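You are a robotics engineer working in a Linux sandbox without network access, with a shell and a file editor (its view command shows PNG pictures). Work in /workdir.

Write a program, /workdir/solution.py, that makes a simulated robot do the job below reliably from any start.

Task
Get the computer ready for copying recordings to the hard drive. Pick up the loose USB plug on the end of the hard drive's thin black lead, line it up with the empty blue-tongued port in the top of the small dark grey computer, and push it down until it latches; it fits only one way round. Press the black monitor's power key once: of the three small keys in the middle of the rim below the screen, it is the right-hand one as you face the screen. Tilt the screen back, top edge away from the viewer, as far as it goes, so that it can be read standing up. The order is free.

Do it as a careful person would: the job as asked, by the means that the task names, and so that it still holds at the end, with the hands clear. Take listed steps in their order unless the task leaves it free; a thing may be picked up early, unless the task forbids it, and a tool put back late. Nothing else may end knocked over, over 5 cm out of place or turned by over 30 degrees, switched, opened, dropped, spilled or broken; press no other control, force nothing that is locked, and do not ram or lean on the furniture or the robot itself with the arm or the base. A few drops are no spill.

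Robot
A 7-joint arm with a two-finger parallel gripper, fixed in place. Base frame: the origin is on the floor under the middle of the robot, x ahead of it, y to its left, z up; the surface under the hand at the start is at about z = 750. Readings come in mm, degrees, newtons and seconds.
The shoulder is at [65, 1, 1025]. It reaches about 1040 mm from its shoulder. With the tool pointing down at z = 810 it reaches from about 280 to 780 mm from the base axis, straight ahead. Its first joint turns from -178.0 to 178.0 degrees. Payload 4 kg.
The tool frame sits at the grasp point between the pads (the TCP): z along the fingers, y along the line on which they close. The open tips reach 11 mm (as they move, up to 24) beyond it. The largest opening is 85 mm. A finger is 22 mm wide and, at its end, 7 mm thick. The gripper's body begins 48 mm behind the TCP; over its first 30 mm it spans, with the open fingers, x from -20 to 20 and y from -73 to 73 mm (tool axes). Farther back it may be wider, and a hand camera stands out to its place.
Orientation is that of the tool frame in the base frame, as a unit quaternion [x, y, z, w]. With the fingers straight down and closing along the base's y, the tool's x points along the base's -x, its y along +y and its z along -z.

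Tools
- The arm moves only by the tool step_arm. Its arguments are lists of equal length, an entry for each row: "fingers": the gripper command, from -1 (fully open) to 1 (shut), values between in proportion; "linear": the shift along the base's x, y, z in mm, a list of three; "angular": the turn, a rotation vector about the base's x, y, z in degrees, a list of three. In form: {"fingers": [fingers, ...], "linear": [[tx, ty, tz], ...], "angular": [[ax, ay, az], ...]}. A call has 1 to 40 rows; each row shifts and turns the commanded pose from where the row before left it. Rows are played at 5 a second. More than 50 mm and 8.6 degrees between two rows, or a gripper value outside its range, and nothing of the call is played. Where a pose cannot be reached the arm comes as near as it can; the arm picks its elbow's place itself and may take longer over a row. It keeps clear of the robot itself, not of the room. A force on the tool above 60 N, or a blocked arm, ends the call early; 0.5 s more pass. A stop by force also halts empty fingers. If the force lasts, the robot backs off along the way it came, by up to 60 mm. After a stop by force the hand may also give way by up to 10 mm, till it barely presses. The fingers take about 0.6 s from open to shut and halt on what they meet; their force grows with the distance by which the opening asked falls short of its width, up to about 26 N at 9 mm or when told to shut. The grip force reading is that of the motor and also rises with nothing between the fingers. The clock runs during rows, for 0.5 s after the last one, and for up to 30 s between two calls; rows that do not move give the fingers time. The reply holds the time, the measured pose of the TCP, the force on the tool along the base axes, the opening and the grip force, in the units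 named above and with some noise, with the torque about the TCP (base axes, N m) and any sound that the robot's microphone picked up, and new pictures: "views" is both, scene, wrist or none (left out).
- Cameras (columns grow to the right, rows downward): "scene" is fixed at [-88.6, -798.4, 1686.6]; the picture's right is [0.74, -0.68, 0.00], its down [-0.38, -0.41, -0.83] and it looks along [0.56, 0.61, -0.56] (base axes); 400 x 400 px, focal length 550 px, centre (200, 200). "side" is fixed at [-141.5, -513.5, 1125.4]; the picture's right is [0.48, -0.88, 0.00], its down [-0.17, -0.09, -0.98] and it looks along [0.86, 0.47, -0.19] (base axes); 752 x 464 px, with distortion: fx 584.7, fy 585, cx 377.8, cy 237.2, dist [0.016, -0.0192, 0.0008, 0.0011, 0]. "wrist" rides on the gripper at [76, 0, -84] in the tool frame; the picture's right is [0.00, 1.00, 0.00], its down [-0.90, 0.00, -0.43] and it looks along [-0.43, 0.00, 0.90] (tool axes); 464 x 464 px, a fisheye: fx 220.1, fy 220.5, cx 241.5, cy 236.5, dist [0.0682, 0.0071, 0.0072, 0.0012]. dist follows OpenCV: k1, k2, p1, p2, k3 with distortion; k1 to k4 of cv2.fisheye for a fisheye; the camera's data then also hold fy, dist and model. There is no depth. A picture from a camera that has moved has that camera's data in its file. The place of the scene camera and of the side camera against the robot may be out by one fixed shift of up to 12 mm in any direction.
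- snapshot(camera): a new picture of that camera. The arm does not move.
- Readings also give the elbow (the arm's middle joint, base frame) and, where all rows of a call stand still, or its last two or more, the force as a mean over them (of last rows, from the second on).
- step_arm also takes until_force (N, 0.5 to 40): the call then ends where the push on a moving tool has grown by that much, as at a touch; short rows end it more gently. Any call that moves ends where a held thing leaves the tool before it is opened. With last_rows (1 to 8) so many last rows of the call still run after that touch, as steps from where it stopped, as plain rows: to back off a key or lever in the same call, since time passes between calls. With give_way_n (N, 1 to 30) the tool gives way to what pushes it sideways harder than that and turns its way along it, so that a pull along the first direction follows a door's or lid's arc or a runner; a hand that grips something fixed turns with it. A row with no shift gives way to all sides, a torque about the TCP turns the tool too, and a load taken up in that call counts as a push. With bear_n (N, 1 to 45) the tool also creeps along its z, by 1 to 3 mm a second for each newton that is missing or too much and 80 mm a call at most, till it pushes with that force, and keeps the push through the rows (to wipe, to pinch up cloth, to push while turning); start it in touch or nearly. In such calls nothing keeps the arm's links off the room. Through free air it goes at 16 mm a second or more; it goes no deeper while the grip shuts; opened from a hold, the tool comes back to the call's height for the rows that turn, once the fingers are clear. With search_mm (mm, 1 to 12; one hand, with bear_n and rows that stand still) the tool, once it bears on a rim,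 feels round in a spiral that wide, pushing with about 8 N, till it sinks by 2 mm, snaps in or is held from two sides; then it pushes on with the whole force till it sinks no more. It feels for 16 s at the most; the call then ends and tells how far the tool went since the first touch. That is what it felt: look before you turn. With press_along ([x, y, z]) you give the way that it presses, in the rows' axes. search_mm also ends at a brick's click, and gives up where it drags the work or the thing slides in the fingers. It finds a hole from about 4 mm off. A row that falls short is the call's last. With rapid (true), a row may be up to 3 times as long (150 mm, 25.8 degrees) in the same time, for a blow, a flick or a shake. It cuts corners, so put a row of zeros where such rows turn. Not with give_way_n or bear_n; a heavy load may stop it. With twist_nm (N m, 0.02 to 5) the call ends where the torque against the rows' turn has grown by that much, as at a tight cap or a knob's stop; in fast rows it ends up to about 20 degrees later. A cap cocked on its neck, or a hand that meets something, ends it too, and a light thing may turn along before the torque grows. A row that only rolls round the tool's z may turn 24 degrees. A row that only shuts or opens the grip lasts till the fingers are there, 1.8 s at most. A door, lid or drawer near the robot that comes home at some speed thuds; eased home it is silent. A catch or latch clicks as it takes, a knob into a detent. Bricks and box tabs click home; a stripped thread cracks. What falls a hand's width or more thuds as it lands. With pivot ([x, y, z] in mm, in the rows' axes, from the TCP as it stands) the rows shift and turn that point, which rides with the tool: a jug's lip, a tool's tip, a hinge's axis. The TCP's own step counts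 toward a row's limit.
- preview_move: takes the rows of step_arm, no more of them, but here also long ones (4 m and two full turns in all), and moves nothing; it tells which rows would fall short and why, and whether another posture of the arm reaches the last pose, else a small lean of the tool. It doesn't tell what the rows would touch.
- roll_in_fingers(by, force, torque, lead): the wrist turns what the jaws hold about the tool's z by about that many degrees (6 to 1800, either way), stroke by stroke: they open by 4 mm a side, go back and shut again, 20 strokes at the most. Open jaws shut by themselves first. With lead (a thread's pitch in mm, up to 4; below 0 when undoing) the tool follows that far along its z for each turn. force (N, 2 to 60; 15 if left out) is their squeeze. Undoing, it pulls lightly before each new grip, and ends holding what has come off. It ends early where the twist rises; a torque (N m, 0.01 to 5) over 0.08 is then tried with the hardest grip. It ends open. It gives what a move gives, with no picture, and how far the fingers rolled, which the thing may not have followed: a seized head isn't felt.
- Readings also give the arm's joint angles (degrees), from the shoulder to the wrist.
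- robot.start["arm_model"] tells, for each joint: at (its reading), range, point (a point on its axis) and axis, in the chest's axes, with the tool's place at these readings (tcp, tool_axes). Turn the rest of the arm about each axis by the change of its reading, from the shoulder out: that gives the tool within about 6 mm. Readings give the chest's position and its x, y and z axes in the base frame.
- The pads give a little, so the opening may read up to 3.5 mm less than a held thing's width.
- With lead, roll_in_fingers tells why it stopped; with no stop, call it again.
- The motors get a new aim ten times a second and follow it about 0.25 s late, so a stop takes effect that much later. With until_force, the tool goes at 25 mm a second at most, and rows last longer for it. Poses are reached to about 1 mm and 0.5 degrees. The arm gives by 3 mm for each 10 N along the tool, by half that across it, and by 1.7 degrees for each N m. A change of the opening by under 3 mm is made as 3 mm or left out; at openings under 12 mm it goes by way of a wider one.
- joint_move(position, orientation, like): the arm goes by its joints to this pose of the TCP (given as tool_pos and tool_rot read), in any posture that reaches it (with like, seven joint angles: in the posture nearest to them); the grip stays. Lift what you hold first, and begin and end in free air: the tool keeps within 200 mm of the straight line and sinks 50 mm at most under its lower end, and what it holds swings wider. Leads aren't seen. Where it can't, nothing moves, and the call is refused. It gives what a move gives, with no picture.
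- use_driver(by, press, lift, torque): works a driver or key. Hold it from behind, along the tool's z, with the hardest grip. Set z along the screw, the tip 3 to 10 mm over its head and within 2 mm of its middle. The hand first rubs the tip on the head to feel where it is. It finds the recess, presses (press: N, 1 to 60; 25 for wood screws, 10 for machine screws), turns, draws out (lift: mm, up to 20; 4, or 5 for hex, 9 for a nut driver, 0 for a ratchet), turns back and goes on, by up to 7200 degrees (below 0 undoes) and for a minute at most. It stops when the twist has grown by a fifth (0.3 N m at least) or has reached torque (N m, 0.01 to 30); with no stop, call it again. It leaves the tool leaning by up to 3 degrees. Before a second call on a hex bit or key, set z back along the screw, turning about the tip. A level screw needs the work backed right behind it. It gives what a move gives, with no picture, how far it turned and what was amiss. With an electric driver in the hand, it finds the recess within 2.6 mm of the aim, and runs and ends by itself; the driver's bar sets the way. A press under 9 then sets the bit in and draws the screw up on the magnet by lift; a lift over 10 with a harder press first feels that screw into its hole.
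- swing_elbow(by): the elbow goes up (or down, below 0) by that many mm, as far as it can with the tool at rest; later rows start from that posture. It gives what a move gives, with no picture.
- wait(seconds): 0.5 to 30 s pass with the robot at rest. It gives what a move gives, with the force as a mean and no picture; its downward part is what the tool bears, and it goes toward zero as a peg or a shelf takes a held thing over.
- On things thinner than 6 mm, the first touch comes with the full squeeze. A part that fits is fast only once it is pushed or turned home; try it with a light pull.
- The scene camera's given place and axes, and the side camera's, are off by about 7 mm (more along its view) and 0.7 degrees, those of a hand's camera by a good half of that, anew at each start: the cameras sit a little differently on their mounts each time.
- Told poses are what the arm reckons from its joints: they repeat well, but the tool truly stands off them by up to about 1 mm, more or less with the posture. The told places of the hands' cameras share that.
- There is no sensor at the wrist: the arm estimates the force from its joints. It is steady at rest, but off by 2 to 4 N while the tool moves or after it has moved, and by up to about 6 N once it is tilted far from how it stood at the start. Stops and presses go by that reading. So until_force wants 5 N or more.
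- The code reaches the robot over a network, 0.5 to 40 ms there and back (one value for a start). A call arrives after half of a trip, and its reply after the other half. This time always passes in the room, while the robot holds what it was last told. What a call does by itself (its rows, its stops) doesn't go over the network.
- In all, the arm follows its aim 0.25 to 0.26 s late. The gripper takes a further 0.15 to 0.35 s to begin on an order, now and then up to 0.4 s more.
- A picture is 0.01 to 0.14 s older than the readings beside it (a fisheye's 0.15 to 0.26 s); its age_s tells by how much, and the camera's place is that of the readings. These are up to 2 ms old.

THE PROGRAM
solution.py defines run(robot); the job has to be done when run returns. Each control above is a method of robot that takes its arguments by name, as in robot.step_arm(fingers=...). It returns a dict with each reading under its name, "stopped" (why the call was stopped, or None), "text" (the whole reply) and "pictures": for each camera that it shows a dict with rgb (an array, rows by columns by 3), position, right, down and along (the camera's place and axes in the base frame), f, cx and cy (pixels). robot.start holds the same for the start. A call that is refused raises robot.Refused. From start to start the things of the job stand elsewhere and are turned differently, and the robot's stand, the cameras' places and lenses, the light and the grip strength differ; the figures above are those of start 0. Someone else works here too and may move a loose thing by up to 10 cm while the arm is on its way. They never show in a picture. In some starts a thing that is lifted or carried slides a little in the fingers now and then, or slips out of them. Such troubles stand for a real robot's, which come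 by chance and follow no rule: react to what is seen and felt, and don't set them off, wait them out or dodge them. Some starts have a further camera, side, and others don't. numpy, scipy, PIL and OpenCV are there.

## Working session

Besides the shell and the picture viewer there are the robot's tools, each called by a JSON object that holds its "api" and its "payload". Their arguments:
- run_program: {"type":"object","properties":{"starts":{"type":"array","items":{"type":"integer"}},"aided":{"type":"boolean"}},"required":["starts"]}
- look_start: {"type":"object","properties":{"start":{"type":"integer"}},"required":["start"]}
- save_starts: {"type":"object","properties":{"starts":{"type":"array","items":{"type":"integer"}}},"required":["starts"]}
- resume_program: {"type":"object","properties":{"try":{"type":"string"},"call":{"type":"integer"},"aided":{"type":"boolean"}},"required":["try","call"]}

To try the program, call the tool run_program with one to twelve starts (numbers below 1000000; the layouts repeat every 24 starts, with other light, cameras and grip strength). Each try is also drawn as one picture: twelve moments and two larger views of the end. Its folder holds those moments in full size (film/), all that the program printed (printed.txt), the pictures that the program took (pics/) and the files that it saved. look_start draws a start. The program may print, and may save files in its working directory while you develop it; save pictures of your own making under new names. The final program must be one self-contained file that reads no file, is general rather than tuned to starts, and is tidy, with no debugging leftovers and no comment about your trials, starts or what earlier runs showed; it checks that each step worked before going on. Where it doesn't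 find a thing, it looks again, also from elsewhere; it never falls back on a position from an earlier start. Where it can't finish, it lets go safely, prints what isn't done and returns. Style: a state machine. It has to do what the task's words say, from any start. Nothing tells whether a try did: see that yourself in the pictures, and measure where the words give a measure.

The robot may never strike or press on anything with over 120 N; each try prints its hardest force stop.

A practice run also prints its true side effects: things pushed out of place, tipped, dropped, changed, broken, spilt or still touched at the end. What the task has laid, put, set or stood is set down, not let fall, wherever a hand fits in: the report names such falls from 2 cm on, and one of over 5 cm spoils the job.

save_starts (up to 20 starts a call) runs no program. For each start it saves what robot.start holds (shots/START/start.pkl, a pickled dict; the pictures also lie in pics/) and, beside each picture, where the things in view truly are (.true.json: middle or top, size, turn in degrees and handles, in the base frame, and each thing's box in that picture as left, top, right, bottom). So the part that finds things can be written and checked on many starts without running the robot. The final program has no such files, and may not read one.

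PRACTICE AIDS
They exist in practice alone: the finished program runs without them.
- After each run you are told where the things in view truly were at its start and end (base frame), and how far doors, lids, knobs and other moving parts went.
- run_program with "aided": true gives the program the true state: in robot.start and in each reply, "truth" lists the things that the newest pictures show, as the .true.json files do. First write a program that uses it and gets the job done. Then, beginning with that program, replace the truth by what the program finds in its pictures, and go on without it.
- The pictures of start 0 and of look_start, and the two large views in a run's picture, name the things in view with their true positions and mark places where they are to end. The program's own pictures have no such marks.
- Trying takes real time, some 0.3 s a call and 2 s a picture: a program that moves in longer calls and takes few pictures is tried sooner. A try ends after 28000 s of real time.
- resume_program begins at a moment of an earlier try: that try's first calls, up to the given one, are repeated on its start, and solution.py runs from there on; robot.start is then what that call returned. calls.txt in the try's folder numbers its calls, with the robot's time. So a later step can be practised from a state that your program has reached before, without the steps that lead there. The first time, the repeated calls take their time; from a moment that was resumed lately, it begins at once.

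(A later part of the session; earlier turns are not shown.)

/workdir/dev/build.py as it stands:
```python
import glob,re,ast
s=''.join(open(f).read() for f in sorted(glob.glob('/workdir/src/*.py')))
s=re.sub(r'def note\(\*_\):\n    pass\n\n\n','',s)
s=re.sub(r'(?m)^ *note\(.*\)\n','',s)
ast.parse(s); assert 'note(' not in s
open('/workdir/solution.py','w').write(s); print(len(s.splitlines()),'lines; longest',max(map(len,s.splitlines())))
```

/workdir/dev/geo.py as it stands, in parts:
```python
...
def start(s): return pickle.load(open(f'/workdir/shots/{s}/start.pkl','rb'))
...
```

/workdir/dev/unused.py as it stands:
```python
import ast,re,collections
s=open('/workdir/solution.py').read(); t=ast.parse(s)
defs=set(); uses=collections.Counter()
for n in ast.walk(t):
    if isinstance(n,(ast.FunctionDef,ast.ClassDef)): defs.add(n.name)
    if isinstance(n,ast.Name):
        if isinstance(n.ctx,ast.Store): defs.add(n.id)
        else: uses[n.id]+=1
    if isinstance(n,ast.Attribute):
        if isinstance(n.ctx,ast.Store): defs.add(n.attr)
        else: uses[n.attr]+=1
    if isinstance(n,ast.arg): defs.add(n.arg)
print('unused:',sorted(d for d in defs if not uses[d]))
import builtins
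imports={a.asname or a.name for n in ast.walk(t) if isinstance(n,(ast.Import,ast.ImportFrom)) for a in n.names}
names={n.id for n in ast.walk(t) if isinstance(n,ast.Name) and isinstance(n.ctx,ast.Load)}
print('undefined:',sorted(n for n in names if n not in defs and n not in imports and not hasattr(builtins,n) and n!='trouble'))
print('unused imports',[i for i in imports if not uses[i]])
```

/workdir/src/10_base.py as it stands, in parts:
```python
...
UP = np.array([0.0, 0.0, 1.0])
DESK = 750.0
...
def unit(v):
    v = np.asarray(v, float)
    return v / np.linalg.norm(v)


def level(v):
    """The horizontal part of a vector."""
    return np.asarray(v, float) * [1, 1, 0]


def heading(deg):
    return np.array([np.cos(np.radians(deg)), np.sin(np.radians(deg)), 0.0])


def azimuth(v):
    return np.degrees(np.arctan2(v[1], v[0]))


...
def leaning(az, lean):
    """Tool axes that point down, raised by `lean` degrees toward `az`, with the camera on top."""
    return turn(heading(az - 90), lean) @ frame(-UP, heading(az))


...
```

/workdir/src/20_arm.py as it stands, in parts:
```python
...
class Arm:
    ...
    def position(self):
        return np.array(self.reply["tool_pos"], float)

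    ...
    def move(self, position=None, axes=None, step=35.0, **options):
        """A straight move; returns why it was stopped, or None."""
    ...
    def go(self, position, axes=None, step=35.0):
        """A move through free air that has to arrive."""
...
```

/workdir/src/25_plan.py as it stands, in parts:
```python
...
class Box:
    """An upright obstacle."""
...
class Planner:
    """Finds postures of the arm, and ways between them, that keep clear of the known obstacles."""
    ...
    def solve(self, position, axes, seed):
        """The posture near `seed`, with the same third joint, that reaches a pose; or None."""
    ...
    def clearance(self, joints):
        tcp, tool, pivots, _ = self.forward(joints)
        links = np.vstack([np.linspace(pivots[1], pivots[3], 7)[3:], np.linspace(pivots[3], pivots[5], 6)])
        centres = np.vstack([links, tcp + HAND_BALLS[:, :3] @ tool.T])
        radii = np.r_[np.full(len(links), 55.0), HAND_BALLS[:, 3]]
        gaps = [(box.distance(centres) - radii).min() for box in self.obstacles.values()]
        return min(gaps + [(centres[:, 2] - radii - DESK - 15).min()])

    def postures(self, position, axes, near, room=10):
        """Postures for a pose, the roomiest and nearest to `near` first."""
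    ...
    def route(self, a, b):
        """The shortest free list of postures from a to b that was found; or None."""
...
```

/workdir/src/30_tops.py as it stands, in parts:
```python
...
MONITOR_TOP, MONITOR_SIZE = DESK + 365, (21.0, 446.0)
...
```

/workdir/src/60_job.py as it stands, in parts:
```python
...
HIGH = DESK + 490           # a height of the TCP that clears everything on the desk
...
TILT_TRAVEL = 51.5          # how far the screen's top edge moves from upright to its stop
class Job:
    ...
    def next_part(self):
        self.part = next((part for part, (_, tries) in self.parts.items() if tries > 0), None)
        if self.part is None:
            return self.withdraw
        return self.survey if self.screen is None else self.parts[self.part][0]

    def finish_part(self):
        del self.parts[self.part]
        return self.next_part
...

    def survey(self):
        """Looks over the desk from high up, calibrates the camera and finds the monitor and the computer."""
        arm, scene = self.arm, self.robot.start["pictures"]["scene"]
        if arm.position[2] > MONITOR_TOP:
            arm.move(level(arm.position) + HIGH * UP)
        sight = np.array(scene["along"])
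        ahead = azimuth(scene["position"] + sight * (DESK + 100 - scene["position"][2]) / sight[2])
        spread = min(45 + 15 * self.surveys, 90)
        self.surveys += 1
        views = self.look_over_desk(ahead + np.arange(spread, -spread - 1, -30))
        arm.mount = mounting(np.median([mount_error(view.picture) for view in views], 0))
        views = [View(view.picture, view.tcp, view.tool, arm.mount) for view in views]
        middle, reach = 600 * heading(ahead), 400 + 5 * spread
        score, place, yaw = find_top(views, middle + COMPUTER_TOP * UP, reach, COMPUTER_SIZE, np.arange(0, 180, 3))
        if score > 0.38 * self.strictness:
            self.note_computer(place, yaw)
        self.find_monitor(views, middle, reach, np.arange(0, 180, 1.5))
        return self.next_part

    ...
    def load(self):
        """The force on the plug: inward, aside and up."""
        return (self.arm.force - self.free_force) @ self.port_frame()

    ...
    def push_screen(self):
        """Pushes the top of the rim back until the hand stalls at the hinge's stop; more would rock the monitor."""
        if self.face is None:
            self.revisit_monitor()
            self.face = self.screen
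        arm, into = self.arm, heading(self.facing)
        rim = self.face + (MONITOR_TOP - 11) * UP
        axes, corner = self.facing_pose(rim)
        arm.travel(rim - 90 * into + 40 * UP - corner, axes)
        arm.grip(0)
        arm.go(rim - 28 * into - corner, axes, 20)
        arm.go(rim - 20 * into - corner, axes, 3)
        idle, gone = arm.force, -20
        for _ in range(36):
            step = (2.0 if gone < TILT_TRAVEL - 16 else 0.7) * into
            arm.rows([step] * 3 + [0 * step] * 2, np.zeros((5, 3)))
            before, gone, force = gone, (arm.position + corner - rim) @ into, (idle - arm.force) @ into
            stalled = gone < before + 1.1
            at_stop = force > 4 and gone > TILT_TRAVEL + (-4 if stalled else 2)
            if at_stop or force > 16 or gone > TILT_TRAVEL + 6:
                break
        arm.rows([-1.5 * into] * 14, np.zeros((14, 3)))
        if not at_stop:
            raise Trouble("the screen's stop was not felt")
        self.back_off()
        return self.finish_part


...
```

```bash
cd /workdir && python3 - <<'E'
p='src/60_job.py'; s=open(p).read()
s=s.replace('''            return self.withdraw
        return self.survey if self.screen is None else self.parts[self.part][0]
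''','''            return self.withdraw
        if not self.arm.planner.obstacles:
            return self.rise
        return self.survey if self.screen is None else self.parts[self.part][0]
''')
s=s.replace('''    def survey(self):
        """Looks over the desk from high up, calibrates the camera and finds the monitor and the computer."""
        arm, scene = self.arm, self.robot.start["pictures"]["scene"]
        if arm.position[2] > MONITOR_TOP:
            arm.move(level(arm.position) + HIGH * UP)
''','''    def rise(self):
        """Lifts the hand straight up: until the monitor has been seen, it could stand anywhere on the desk."""
        arm, below = self.arm, level(self.arm.position)
        arm.go(below + max(arm.position[2], MONITOR_TOP + 60) * UP, step=20)
        arm.go(min(np.linalg.norm(below), 450) * unit(below) + HIGH * UP)
        arm.planner.obstacles["monitor"] = Box((DESK + 183) * UP, 0, (3000, 3000, 366))
        return self.survey

    def survey(self):
        """Looks over the desk from high up, calibrates the camera and finds the monitor and the computer."""
        arm, scene = self.arm, self.robot.start["pictures"]["scene"]
''')
s=s.replace('''(-4 if stalled else 2)
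            if at_stop or force > 16 or gone > TILT_TRAVEL + 6:''','''(-4 if stalled else 5)
            if at_stop or force > 16 or gone > TILT_TRAVEL + 8:''')
open(p,'w').write(s)
E
cat dev/core.py; cat dev/sol_dev.py; cat dev/wrap.py | head -120; cat src/10_base.py | head -70
```

```text
"""Loads the pieces in src/ as one namespace (dev only)."""
import glob as _g
for _f in sorted(_g.glob('/workdir/src/*.py')): exec(compile(open(_f).read(),_f,'exec'))
import sys; sys.path.insert(0,'/workdir/dev')
from wrap import *
def run(robot): devrun(robot)
"""Dev wrapper: runs the job with logging."""
import sys,traceback; sys.path.insert(0,'/workdir/dev')
from har import *
import core
np.set_printoptions(precision=1,suppress=True,linewidth=200)
DRIVE=[]
def fmt(x):
    if isinstance(x,core.Plug): return f'{x.place} {x.yaw:.0f} {"flat" if x.flat else "edge"}'
    return round(float(x),2) if isinstance(x,(float,np.floating)) else x
def devrun(robot,prepare=None):
    spy=Spy(robot); cur=['?']; J=[None]
    core.note=lambda *a: LOG('  #',*map(fmt,a))
    look=core.Arm.look
    def look2(a):
        v=keep(look(a),cur[0],spy); t={x['name']:x for x in a.reply.get('truth',[])}.get('hard drive plug')
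        if t: LOG('  # plug',t['centre'],t['foot_top_z'],'in tool',a.axes.T@(t['centre']-a.position),'tilt',t.get('tilt'))
        d={x['name']:x for x in a.reply.get('truth',[])}.get('external hard drive')
        if d: DRIVE.append(d); LOG('  # drive',d['centre'],d['yaw'])
        return v
    core.Arm.look=look2
    for name in 'find_plug find_port find_top label_shows find_lamp plug_stands'.split():
        def w(f,name=name):
            def g(*a,**k):
                r=f(*a,**k); LOG('  #',name,*(map(fmt,r) if isinstance(r,tuple) else [fmt(r)])); return r
            return g
        setattr(core,name,w(getattr(core,name)))
    job=core.Job(spy); state=prepare(job) if prepare else job.next_part
    try:
        while state:
            cur[0]=state.__name__; LOG('==',cur[0],'call',spy.n)
            with open('states.pkl','ab') as f: pickle.dump((spy.n,cur[0],snap(job)),f)
            try: state=state()
            except (core.Trouble,robot.Refused) as e:
                LOG('!!',cur[0],e); print(cur[0],str(e)[:80]); state=job.recover
        LOG('END',list(job.parts)); print('END',list(job.parts))
        if DRIVE and not job.parts:
            cur[0]='end'
            try: job.arm.travel(*job.overview()); job.arm.look(); LOG('DRIVE',DRIVE[0],DRIVE[-1])
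            except Exception as e: LOG('no drive look',e)
    except Exception: LOG('CRASH',traceback.format_exc()); print('CRASH')
def snap(job):
    d={k:v for k,v in vars(job).items() if k not in('robot','arm','parts','desk_view') and not callable(v)}
    d={k:(('Plug',)+tuple(v) if isinstance(v,core.Plug) else v) for k,v in d.items()}
    d['_parts']={k:v[1] for k,v in job.parts.items()}; a=job.arm
    d['_arm']=dict(mount=a.mount,fingers=a.fingers,aim=a.aim); d['_obs']={k:vars(b) for k,b in a.planner.obstacles.items()}
    return d
def resumer(run,call,*also):
    def prepare(job):
        with open(f'/workdir/runs/{run}/states.pkl','rb') as f:
            found=None
            while True:
                try: n,name,d=pickle.load(f)
                except EOFError: break
                if n==call: found=name,d
        name,d=found
        job.arm.planner=core.Planner(pickle.load(open(f'/workdir/shots/{int(run.split("start")[1])%24}/start.pkl','rb'))) if 'arm_model' not in job.robot.start else job.arm.planner
        for k in list(job.parts):
            if k in d['_parts']: job.parts[k][1]=d['_parts'][k]
            else: del job.parts[k]
        vars(job.arm).update(d['_arm'])
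        for k,b in d['_obs'].items(): o=core.Box.__new__(core.Box); vars(o).update(b); job.arm.planner.obstacles[k]=o
        vars(job).update({k:(core.Plug(*v[1:]) if isinstance(v,tuple) and isinstance(v[0],str) else v) for k,v in d.items() if k[0]!='_'})
        if 'edge' in d: job.corner=d['edge']
        job.desk_view=next((v for r in (run,*also) for v in views(r) if v.tag=='choose_spot'),None)
        return getattr(job,name,None)
    return prepare

def inject_drops(job,plan):
    """plan: list of (state name, n-th carry in it, share of the way); each is used once, in order."""
    plan=list(plan); carry=job.carry; a=job.arm
    def carry2(position,axes,step):
        import inspect
        name=inspect.stack()[1].function
        if plan and plan[0][0]==name and plan[0][1]==len(job.trail):
            share=plan.pop(0)[2]; rv=core.Rotation.from_matrix(axes@a.axes.T).as_rotvec()
            a.go(a.position+share*(position-a.position),core.Rotation.from_rotvec(share*rv).as_matrix()@a.axes,step)
            a.grip(30); a.grip(0); LOG('!! INJECTED drop at',a.position); raise core.Trouble('dropped')
        carry(position,axes,step)
    job.carry=carry2

def only_plug(prepare,peek=True):
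    """stop after the plug part (or its first trouble); log the true plug after each state"""
    def p(job):
        first=prepare(job)
        job.recover=lambda: None
        job.finish_part=lambda: None
        job.recover.__name__='stop'; job.finish_part.__name__='done'
        return first
    return p
import collections
import contextlib
import itertools

import cv2
import numpy as np
from scipy import ndimage
from scipy.optimize import least_squares
from scipy.spatial.transform import Rotation

UP = np.array([0.0, 0.0, 1.0])
DESK = 750.0


# ---------------------------------------------------------------- geometry

def unit(v):
    v = np.asarray(v, float)
    return v / np.linalg.norm(v)


def level(v):
    """The horizontal part of a vector."""
    return np.asarray(v, float) * [1, 1, 0]


def heading(deg):
    return np.array([np.cos(np.radians(deg)), np.sin(np.radians(deg)), 0.0])


def azimuth(v):
    return np.degrees(np.arctan2(v[1], v[0]))


def wrap(deg):
    return (deg + 180) % 360 - 180


def turn(axis, deg):
    return Rotation.from_rotvec(unit(axis) * np.radians(deg)).as_matrix()


def frame(z, x):
    """Tool axes (as columns) with the fingers along z and the camera on the side x."""
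    z = unit(z)
    x = unit(np.asarray(x, float) - z * np.dot(x, z))
    return np.column_stack([x, np.cross(z, x), z])


def leaning(az, lean):
    """Tool axes that point down, raised by `lean` degrees toward `az`, with the camera on top."""
    return turn(heading(az - 90), lean) @ frame(-UP, heading(az))


def corners(*spans):
    return np.array(list(itertools.product(*spans)), float)


# ---------------------------------------------------------------- cameras

# Corner points (tool frame) of what the hand camera sees of an open finger, and of the palm.
FINGER_OUTLINES = [corners((-12, 12), (41, 53), (13, -28)),
                   np.vstack([corners((20,), (36, 76), (-26,)), corners((20,), (4, 90), (-80,))])]
PALM_OUTLINE = corners((22,), (-45, 45), (-66, -95))


class View:
    """A picture of the hand's fisheye, with the tool's pose and the camera's mount on the tool."""

    def __init__(self, picture, tcp, tool, mount):
```

```bash
cd /workdir && python3 dev/build.py && cat > dev/t_rise.py <<'E'
import sys,glob,pickle,json,numpy as np
sys.path.insert(0,'/workdir'); import solution as S
out=[]
for p in sorted(glob.glob('/workdir/shots/*/start.pkl')):
    s=int(p.split('/')[-2]); d=pickle.load(open(p,'rb'))
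    T={}
    for f in glob.glob(f'/workdir/shots/{s}/pics/*.true.json'):
        j=json.load(open(f)); j=j if isinstance(j,list) else j.get('things',j)
        T.update({t['name']:t for t in j})
    m=T['monitor screen']; yaw=S.azimuth(m['axis'])+90
    true=S.Box(S.level(m['centre'])+962*S.UP,yaw,(40,446,306))
    P=S.Planner(d); q=np.array(d['joint angles']); pos=np.array(d['tool_pos']); ax=S.Rotation.from_quat(d['tool_rot']).as_matrix()
    sc=d['pictures']['scene']; sight=np.array(sc['along']); ahead=S.azimuth(sc['position']+sight*(850-sc['position'][2])/sight[2])
    def gap(route):
        keep=P.obstacles; P.obstacles={'m':true}
        g=min(P.clearance(j) for a,b in zip(route,route[1:]) for j in np.linspace(a,b,30)); P.obstacles=keep; return g
    def ik(place,seed):
        lim=P.slack; P.slack=lambda j:1; r=P.solve(place,ax,seed); del P.slack; return r
    first=(540*S.heading(ahead+45)+S.HIGH*S.UP,S.leaning(ahead+45,50))
    q0=ik(S.level(pos)+S.HIGH*S.UP,q) if pos[2]>S.MONITOR_TOP else q
    old=gap([q0,P.postures(*first,q0)[0]]) if q0 is not None else np.nan
    b=S.level(pos); q1=ik(b+max(pos[2],1175)*S.UP,q); q2=ik(min(np.linalg.norm(b),450)*S.unit(b)+S.HIGH*S.UP,q1)
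    P.obstacles['monitor']=S.Box(933*S.UP,0,(3000,3000,366)); route=[q,q1,q2]; lens=[]
    for az in ahead+np.arange(45,-46,-30):
        goals=P.postures(540*S.heading(az)+S.HIGH*S.UP,S.leaning(az,50),route[-1]); r=P.route(route[-1],goals[0]); lens.append(len(r) if r else 0); route+=r[1:]
    out.append((old,s,pos.round().tolist(),round(gap([q,q])),round(gap(route)),lens,round(q2[3])))
out.sort(key=lambda o:o[0])
for o in out[:14]: print('%.0f'%o[0],*o[1:])
print(len(out),'min new gap',min(o[4] for o in out),'route lens',{tuple(o[5]) for o in out},'min elbow',min(o[6] for o in out))
E
python3 dev/t_rise.py
```

```text
1247 lines; longest 120Traceback (most recent call last):
  File "/workdir/dev/t_rise.py", line 25, in <module>
    goals=P.postures(540*S.heading(az)+S.HIGH*S.UP,S.leaning(az,50),route[-1]); r=P.route(route[-1],goals[0]); lens.append(len(r) if r else 0); route+=r[1:]
                                                                                                                                                       ~^^^^
TypeError: 'NoneType' object is not subscriptable
```

```bash
cd /workdir && python3 - <<'E'
s=open('dev/t_rise.py').read()
s=s.replace("lens.append(len(r) if r else 0); route+=r[1:]","lens.append(len(r) if r else 0)\n        if not r: print(s,route[-1].round(),goals[0].round(),[round(P.clearance(j)) for j in np.linspace(route[-1],goals[0],12)]); r=[route[-1],goals[0]]\n        route+=r[1:]")
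open('dev/t_rise.py','w').write(s)
E
python3 dev/t_rise.py | cut -c1-220 | tail -40
```

```text
0 [112. -28.  69.  70.  30. 118. 149.] [ 64.  -6.   0.  97.  12.  40. -16.] [41, 44, 47, 50, 53, 55, 57, 59, 60, 61, 62, 63]
19 [110. -29.  68.  69.  31. 119. 150.] [ 67.  -5.   0.  96.  12.  40. -16.] [39, 43, 46, 49, 52, 54, 56, 58, 60, 61, 62, 63]
70008 [112. -30.  66.  69.  32. 120. 148.] [ 61.  -6.   0.  97.  12.  40. -15.] [37, 41, 44, 47, 50, 53, 55, 57, 59, 61, 62, 63]
70014 [-132.  -27.  -70.   67.  -30.  120. -132.] [ 50.  -7.   0.  98.  10.  40. -13.] [39, 42, 45, 48, 51, 53, 55, 57, 59, 60, 62, 63]
70035 [110. -27.  70.  69.  29. 117. 152.] [ 62.  -6.   0.  97.  12.  40. -15.] [42, 45, 48, 51, 53, 55, 57, 58, 60, 61, 62, 63]
70037 [-137.  -27.  -71.   66.  -30.  120. -127.] [ 47.  -8.   0.  98.  10.  40. -13.] [40, 43, 46, 48, 51, 53, 55, 57, 59, 60, 61, 62]
70053 [-121.  -27.  -71.   67.  -29.  119. -143.] [ 56.  -7.   0.  97.  11.  40. -14.] [41, 44, 47, 49, 52, 54, 56, 58, 59, 61, 62, 63]
70054 [-138.  -27.  -71.   66.  -29.  119. -127.] [ 62.  -6.   0.  97.  12.  40. -15.] [40, 43, 46, 49, 52, 54, 56, 58, 60, 61, 62, 63]
70058 [140. -29.  83.  61.  33. 118. 138.] [ 58.  -6.   0.  97.  11.  40. -15.] [40, 43, 46, 49, 52, 54, 56, 58, 60, 61, 62, 63]
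70061 [111. -32.  65.  69.  33. 121. 148.] [ 60.  -6.   0.  97.  11.  40. -15.] [35, 39, 43, 46, 49, 52, 55, 57, 59, 61, 62, 63]
70073 [119. -27.  70.  69.  29. 118. 143.] [ 64.  -6.   0.  97.  12.  40. -16.] [42, 45, 48, 50, 53, 55, 57, 59, 60, 61, 62, 63]
70075 [-121.  -27.  -71.   67.  -29.  119. -143.] [ 61.  -6.   0.  97.  12.  40. -15.] [40, 44, 47, 49, 52, 54, 56, 58, 60, 61, 62, 63]
70085 [-152.  -28.  -93.   53.  -33.  121. -139.] [ 47.  -8.   0.  98.  10.  40. -13.] [38, 41, 44, 47, 50, 52, 54, 56, 58, 60, 61, 62]
70096 [141. -33.  81.  57.  40. 122. 142.] [ 61.  -6.   0.  97.  12.  40. -15.] [31, 36, 40, 44, 48, 51, 54, 56, 59, 60, 62, 63]
-16 97029 [450.0, -305.0, 1098.0] 53 53 [2, 2, 2, 2] 53
-9 70047 [429.0, -300.0, 1112.0] 96 87 [2, 2, 2, 2] 53
-0 70077 [225.0, -392.0, 1077.0] 285 88 [2, 2, 2, 2] 48
2 70027 [458.0, -134.0, 1112.0] 36 34 [2, 2, 2, 2] 55
4 70069 [390.0, -243.0, 1114.0] 103 86 [2, 2, 2, 2] 54
12 70094 [437.0, -174.0, 1078.0] 47 47 [2, 2, 2, 2] 55
12 70051 [243.0, -343.0, 1101.0] 271 83 [2, 2, 2, 2] 55
13 70084 [441.0, -132.0, 1102.0] 52 50 [2, 2, 2, 2] 55
15 7 [185.0, -328.0, 1098.0] 307 85 [2, 2, 2, 2] 62
20 70034 [445.0, -117.0, 1105.0] 43 43 [2, 2, 2, 2] 56
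24 70100 [447.0, -109.0, 1115.0] 41 41 [2, 2, 2, 2] 56
25 70003 [241.0, -289.0, 1115.0] 255 92 [2, 2, 2, 2] 64
29 70043 [200.0, -318.0, 1114.0] 302 85 [2, 2, 2, 2] 63
33 17 [453.0, -83.0, 1098.0] 37 37 [2, 2, 2, 2] 56
125 min new gap 34 route lens {(0, 2, 2, 2), (2, 2, 2, 2), (3, 2, 2, 2)} min elbow 48
```

```bash
cd /workdir && python3 - <<'E'
p='src/60_job.py'; s=open(p).read()
s=s.replace('''        if not self.arm.planner.obstacles:
            return self.rise
''','''        if not self.surveys:
            return self.rise
''')
s=s.replace('''        arm.planner.obstacles["monitor"] = Box((DESK + 183) * UP, 0, (3000, 3000, 366))
''','')
s=s.replace('''"""Lifts the hand straight up: until the monitor has been seen, it could stand anywhere on the desk."""''','''"""Lifts the hand straight up before it swings anywhere, for the monitor may be right beside it."""''')
open(p,'w').write(s)
t=open('dev/t_rise.py').read().replace("P.obstacles['monitor']=S.Box(933*S.UP,0,(3000,3000,366)); ","")
open('dev/t_rise.py','w').write(t)
E
python3 dev/build.py && python3 dev/unused.py; python3 dev/t_rise.py | cut -c1-220 | tail -16
```

```text
1246 lines; longest 120
unused: ['_', '__init__']
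undefined: []
unused imports []
-16 97029 [450.0, -305.0, 1098.0] 53 53 [2, 2, 2, 2] 53
-9 70047 [429.0, -300.0, 1112.0] 96 87 [2, 2, 2, 2] 53
-0 70077 [225.0, -392.0, 1077.0] 285 88 [2, 2, 2, 2] 48
2 70027 [458.0, -134.0, 1112.0] 36 34 [2, 2, 2, 2] 55
4 70069 [390.0, -243.0, 1114.0] 103 86 [2, 2, 2, 2] 54
12 70094 [437.0, -174.0, 1078.0] 47 47 [2, 2, 2, 2] 55
12 70051 [243.0, -343.0, 1101.0] 271 83 [2, 2, 2, 2] 55
13 70084 [441.0, -132.0, 1102.0] 52 50 [2, 2, 2, 2] 55
15 7 [185.0, -328.0, 1098.0] 307 85 [2, 2, 2, 2] 62
20 70034 [445.0, -117.0, 1105.0] 43 43 [2, 2, 2, 2] 56
24 70100 [447.0, -109.0, 1115.0] 41 41 [2, 2, 2, 2] 56
25 70003 [241.0, -289.0, 1115.0] 255 92 [2, 2, 2, 2] 64
29 70043 [200.0, -318.0, 1114.0] 302 85 [2, 2, 2, 2] 63
33 17 [453.0, -83.0, 1098.0] 37 37 [2, 2, 2, 2] 56
125 min new gap 34 route lens {(2, 2, 2, 2)} min elbow 48
```

{"api": "run_program", "payload": {"starts": [97029,70047,70077,70027], "aided": true}}

```text
start 97029: the program ran to its end; ended at 324 s after 180 calls; force stops 0; side effects: none; picture: runs/116_start97029/film.png
truly, at the start (base frame, mm): hard drive plug middle [442.0, -209.0, 757.0], turned 33.0 degrees; small computer middle [905.0, 158.0, 815.0], turned -95.0 degrees; monitor power key middle [621.0, -398.0, 820.0], slid to -0.0 (shut 0.0, open 1.0); monitor screen middle [636.0, -384.0, 962.0], turned to 0.0 degrees (shut -15.0, open 4.0); tuner display middle [516.0, -345.0, 800.0], turned to -0.0 degrees (shut -150.0, open 150.0); tuner power button middle [500.0, -362.0, 795.0], slid to -0.0 (shut 0.0, open 1.0); monitor dimmer key middle [599.0, -362.0, 820.0], slid to -0.0 (shut 0.0, open 1.0); monitor brighter key middle [610.0, -380.0, 820.0], slid to -0.0 (shut 0.0, open 1.0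); clip tuner middle [513.0, -354.0, 774.0], turned -26.0 degrees; mahogany ukulele g string tuning peg middle [445.0, -398.0, 776.0], turned to -0.0 degrees (shut 0.0, open 360.0); mahogany ukulele c string tuning peg middle [460.0, -368.0, 768.0], turned to -0.0 degrees (shut 0.0, open 360.0); pliers handle middle [433.0, -328.0, 758.0], turned to -0.0 degrees (shut 0.0, open 62.0); medium white string offcut middle [422.0, -347.0, 752.0]; mahogany ukulele a string tuning peg middle [521.0, -436.0, 776.0], turned to -0.0 degrees (shut 0.0, open 360.0); nail clipper lever middle [437.0, -443.0, 768.0], turned to -0.0 degrees (shut 0.0, open 28.0); side cutting pliers middle [353.0, -329.0, 757.0], turned -90.0 degrees
truly, at the end (base frame, mm): hard drive plug middle [837.0, 189.0, 891.0], turned -95.0 degrees; small computer middle [905.0, 158.0, 815.0], turned -95.0 degrees; monitor power key middle [602.0, -410.0, 836.0], slid to -0.0 (shut 0.0, open 1.0); monitor screen middle [648.0, -377.0, 968.0], turned to -15.0 degrees (shut -15.0, open 4.0)
truly, parts that move: monitor power key slides from 0 (shut) to 1 (open) mm: -0 at the start, -0 to -0 on the way, -0 at the end; monitor screen turns from -15 (shut) to 4 (open) degrees: 0 at the start, -15 to 0.3 on the way, -15 at the end; tuner display turns from -150 (shut) to 150 (open) degrees: -0 at the start, -0 to -0 on the way, -0 at the end; tuner power button slides from 0 (shut) to 1 (open) mm: -0 at the start, -0 to -0 on the way, -0 at the end; monitor dimmer key slides from 0 (shut) to 1 (open) mm: -0 at the start, -0 to -0 on the way, -0 at the end; monitor brighter key slides from 0 (shut) to 1 (open) mm: -0 at the start, -0 to -0 on the way, -0 at the end; mahogany ukulele g string tuning peg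 turns from 0 (shut) to 360 (open) degrees: -0 at the start, -0 to -0 on the way, -0 at the end; mahogany ukulele c string tuning peg turns from 0 (shut) to 360 (open) degrees: -0 at the start, -0 to -0 on the way, -0 at the end

start 70047: the program ran to its end; ended at 344 s after 189 calls; force stops 0; side effects: none; picture: runs/116_start70047/film.png
truly, at the start (base frame, mm): hard drive plug middle [442.0, -159.0, 757.0], turned 33.0 degrees; small computer middle [892.0, 75.0, 815.0], turned -100.0 degrees; monitor power key middle [621.0, -348.0, 820.0], slid to -0.0 (shut 0.0, open 1.0); monitor screen middle [636.0, -334.0, 962.0], turned to 0.0 degrees (shut -15.0, open 4.0); tuner display middle [516.0, -295.0, 800.0], turned to -0.0 degrees (shut -150.0, open 150.0); monitor dimmer key middle [599.0, -312.0, 820.0], slid to -0.0 (shut 0.0, open 1.0); mahogany ukulele g string tuning peg middle [445.0, -348.0, 776.0], turned to -0.0 degrees (shut 0.0, open 360.0); monitor brighter key middle [610.0, -330.0, 820.0], slid to -0.0 (shut 0.0, open 1.0); mahogany ukulele c string tuning peg middle [460.0, -318.0, 768.0], turned to -0.0 degrees (shut 0.0, open 360.0); clip tuner middle [513.0, -304.0, 774.0], turned -26.0 degrees; pliers handle middle [433.0, -278.0, 758.0], turned to -0.0 degrees (shut 0.0, open 62.0); nail clipper lever middle [437.0, -393.0, 768.0], turned to -0.0 degrees (shut 0.0, open 28.0); mahogany ukulele a string tuning peg middle [521.0, -386.0, 776.0], turned to -0.0 degrees (shut 0.0, open 360.0); medium white string offcut middle [422.0, -297.0, 752.0]; mahogany ukulele e string tuning peg middle [536.0, -355.0, 767.0], turned to -0.0 degrees (shut 0.0, open 360.0); string packet flap middle [407.0, -382.0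, 756.0], turned to 0.0 degrees (shut 0.0, open 88.0)
truly, at the end (base frame, mm): hard drive plug middle [828.0, 112.0, 891.0], turned -101.0 degrees; small computer middle [892.0, 75.0, 815.0], turned -100.0 degrees; monitor power key middle [602.0, -360.0, 836.0], slid to -0.0 (shut 0.0, open 1.0); monitor screen middle [648.0, -328.0, 968.0], turned to -15.0 degrees (shut -15.0, open 4.0)
truly, parts that move: monitor power key slides from 0 (shut) to 1 (open) mm: -0 at the start, -0 to -0 on the way, -0 at the end; monitor screen turns from -15 (shut) to 4 (open) degrees: 0 at the start, -15 to 0.5 on the way, -15 at the end; tuner display turns from -150 (shut) to 150 (open) degrees: -0 at the start, -0 to -0 on the way, -0 at the end; monitor dimmer key slides from 0 (shut) to 1 (open) mm: -0 at the start, -0 to -0 on the way, -0 at the end; mahogany ukulele g string tuning peg turns from 0 (shut) to 360 (open) degrees: -0 at the start, -0 to -0 on the way, -0 at the end; monitor brighter key slides from 0 (shut) to 1 (open) mm: -0 at the start, -0 to -0 on the way, -0 at the end; mahogany ukulele c string tuning peg turns from 0 (shut) to 360 (open) degrees: -0 at the start, -0 to -0 on the way, -0 at the end; pliers handle turns from 0 (shut) to 62 (open) degrees: -0 at the start, -0 to -0 on the way, -0 at the end

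start 70077: the program ran to its end; ended at 327 s after 176 calls; force stops 0; side effects: none; picture: runs/116_start70077/film.png
truly, at the start (base frame, mm): hard drive plug middle [442.0, -209.0, 757.0], turned 33.0 degrees; small computer middle [905.0, 158.0, 815.0], turned -95.0 degrees; monitor power key middle [621.0, -398.0, 820.0], slid to -0.0 (shut 0.0, open 1.0); monitor screen middle [636.0, -384.0, 962.0], turned to 0.0 degrees (shut -15.0, open 4.0); long white string offcut middle [314.0, -392.0, 754.0]; medium white string offcut middle [336.0, -408.0, 756.0]; torn plain string sleeve middle [298.0, -469.0, 752.0], its own corners [[246.0, -434.0, 752.0], [258.0, -517.0, 752.0], [340.0, -521.0, 752.0], [343.0, -414.0, 752.0]], 100% lying open; side cutting pliers middle [352.0, -329.0, 757.0], turned -90.0 degrees; felt pick middle [251.0, -529.0, 754.0], turned -90.0 degrees; thin old black string middle [337.0, -488.0, 757.0]; opened string packet middle [366.0, -464.0, 755.0], turned -52.0 degrees; peach-dot string sleeve middle [338.0, -498.0, 752.0], its own corners [[284.0, -457.0, 752.0], [299.0, -554.0, 752.0], [394.0, -540.0, 752.0], [376.0, -440.0, 752.0]], 100% lying open; medium old black string middle [307.0, -538.0, 753.0]; long old black string middle [349.0, -515.0, 757.0]; mahogany ukulele g string middle [366.0, -616.0, 818.0], slid to 0.0 (shut 0.0, open 3.0); string packet flap middle [407.0, -432.0, 756.0], turned to 0.0 degrees (shut 0.0, open 88.0)
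truly, at the end (base frame, mm): hard drive plug middle [837.0, 189.0, 891.0], turned -95.0 degrees; small computer middle [905.0, 158.0, 815.0], turned -95.0 degrees; monitor power key middle [602.0, -410.0, 836.0], slid to -0.0 (shut 0.0, open 1.0); monitor screen middle [648.0, -378.0, 968.0], turned to -15.0 degrees (shut -15.0, open 4.0)
truly, parts that move: monitor power key slides from 0 (shut) to 1 (open) mm: -0 at the start, -0 to -0 on the way, -0 at the end; monitor screen turns from -15 (shut) to 4 (open) degrees: 0 at the start, -15 to 0.2 on the way, -15 at the end; mahogany ukulele g string slides from 0 (shut) to 3 (open) mm: 0 at the start, 0 to 0 on the way, 0 at the end; string packet flap turns from 0 (shut) to 88 (open) degrees: 0 at the start, 0 to 0 on the way, 0 at the end; tuner display turns from -150 (shut) to 150 (open) degrees: -0 at the start, -0 to -0 on the way, -0 at the end; computer power button slides from 0 (shut) to 2 (open) mm: -0 at the start, -0 to -0 on the way, -0 at the end; capo lever turns from 0 (shut) to -24 (open) degrees: 0 at the start, 0 to 0 on the way, 0 at the end; spruce ukulele e string tuning peg turns from 0 (shut) to 360 (open) degrees: 0 at the start, 0 to 0 on the way, 0 at the end

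start 70027: the program ran to its end; ended at 317 s after 175 calls; force stops 0; side effects: none; picture: runs/116_start70027/film.png
truly, at the start (base frame, mm): hard drive plug middle [442.0, -159.0, 757.0], turned 33.0 degrees; small computer middle [917.0, 131.0, 815.0], turned 172.0 degrees; monitor screen middle [636.0, -334.0, 962.0], turned to 0.0 degrees (shut -15.0, open 4.0); tuner display middle [516.0, -295.0, 800.0], turned to -0.0 degrees (shut -150.0, open 150.0); clip tuner middle [513.0, -304.0, 774.0], turned -26.0 degrees; pliers handle middle [433.0, -278.0, 758.0], turned to -0.0 degrees (shut 0.0, open 62.0); hard drive lead middle [540.0, -27.0, 753.0]; mahogany ukulele c string tuning peg middle [460.0, -318.0, 768.0], turned to -0.0 degrees (shut 0.0, open 360.0); side cutting pliers middle [352.0, -279.0, 757.0], turned -90.0 degrees; mahogany ukulele g string tuning peg middle [445.0, -349.0, 776.0], turned to -0.0 degrees (shut 0.0, open 360.0); monitor middle [660.0, -320.0, 844.0], turned -59.0 degrees; mahogany ukulele e string tuning peg middle [536.0, -355.0, 767.0], turned to -0.0 degrees (shut 0.0, open 360.0); mahogany ukulele a string tuning peg middle [521.0, -386.0, 776.0], turned to -0.0 degrees (shut 0.0, open 360.0); nail clipper lever middle [437.0, -393.0, 768.0], turned to -0.0 degrees (shut 0.0, open 28.0); monitor video lead middle [747.0, -105.0, 788.0]; external hard drive middle [690.0, -25.0, 758.0], turned -90.0 degrees
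truly, at the end (base frame, mm): hard drive plug middle [952.0, 197.0, 891.0], turned 171.0 degrees; small computer middle [917.0, 131.0, 815.0], turned 172.0 degrees; monitor power key middle [602.0, -360.0, 836.0], slid to -0.0 (shut 0.0, open 1.0); monitor screen middle [648.0, -328.0, 968.0], turned to -15.0 degrees (shut -15.0, open 4.0)
truly, parts that move: monitor screen turns from -15 (shut) to 4 (open) degrees: 0 at the start, -15 to 0.4 on the way, -15 at the end; tuner display turns from -150 (shut) to 150 (open) degrees: -0 at the start, -0 to -0 on the way, -0 at the end; pliers handle turns from 0 (shut) to 62 (open) degrees: -0 at the start, -0 to -0 on the way, -0 at the end; mahogany ukulele c string tuning peg turns from 0 (shut) to 360 (open) degrees: -0 at the start, -0 to -0 on the way, -0 at the end; mahogany ukulele g string tuning peg turns from 0 (shut) to 360 (open) degrees: -0 at the start, -0 to -0 on the way, -0 at the end; mahogany ukulele e string tuning peg turns from 0 (shut) to 360 (open) degrees: -0 at the start, -0 to -0 on the way, -0 at the end; mahogany ukulele a string tuning peg turns from 0 (shut) to 360 (open) degrees: -0 at the start, -0 to -0 on the way, -0 at the end; nail clipper lever turns from 0 (shut) to 28 (open) degrees: -0 at the start, -0 to -0 on the way, -0 at the end
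```

```bash
cd /workdir && cp solution.py dev/final_117.py
```

```text
(no output)
```

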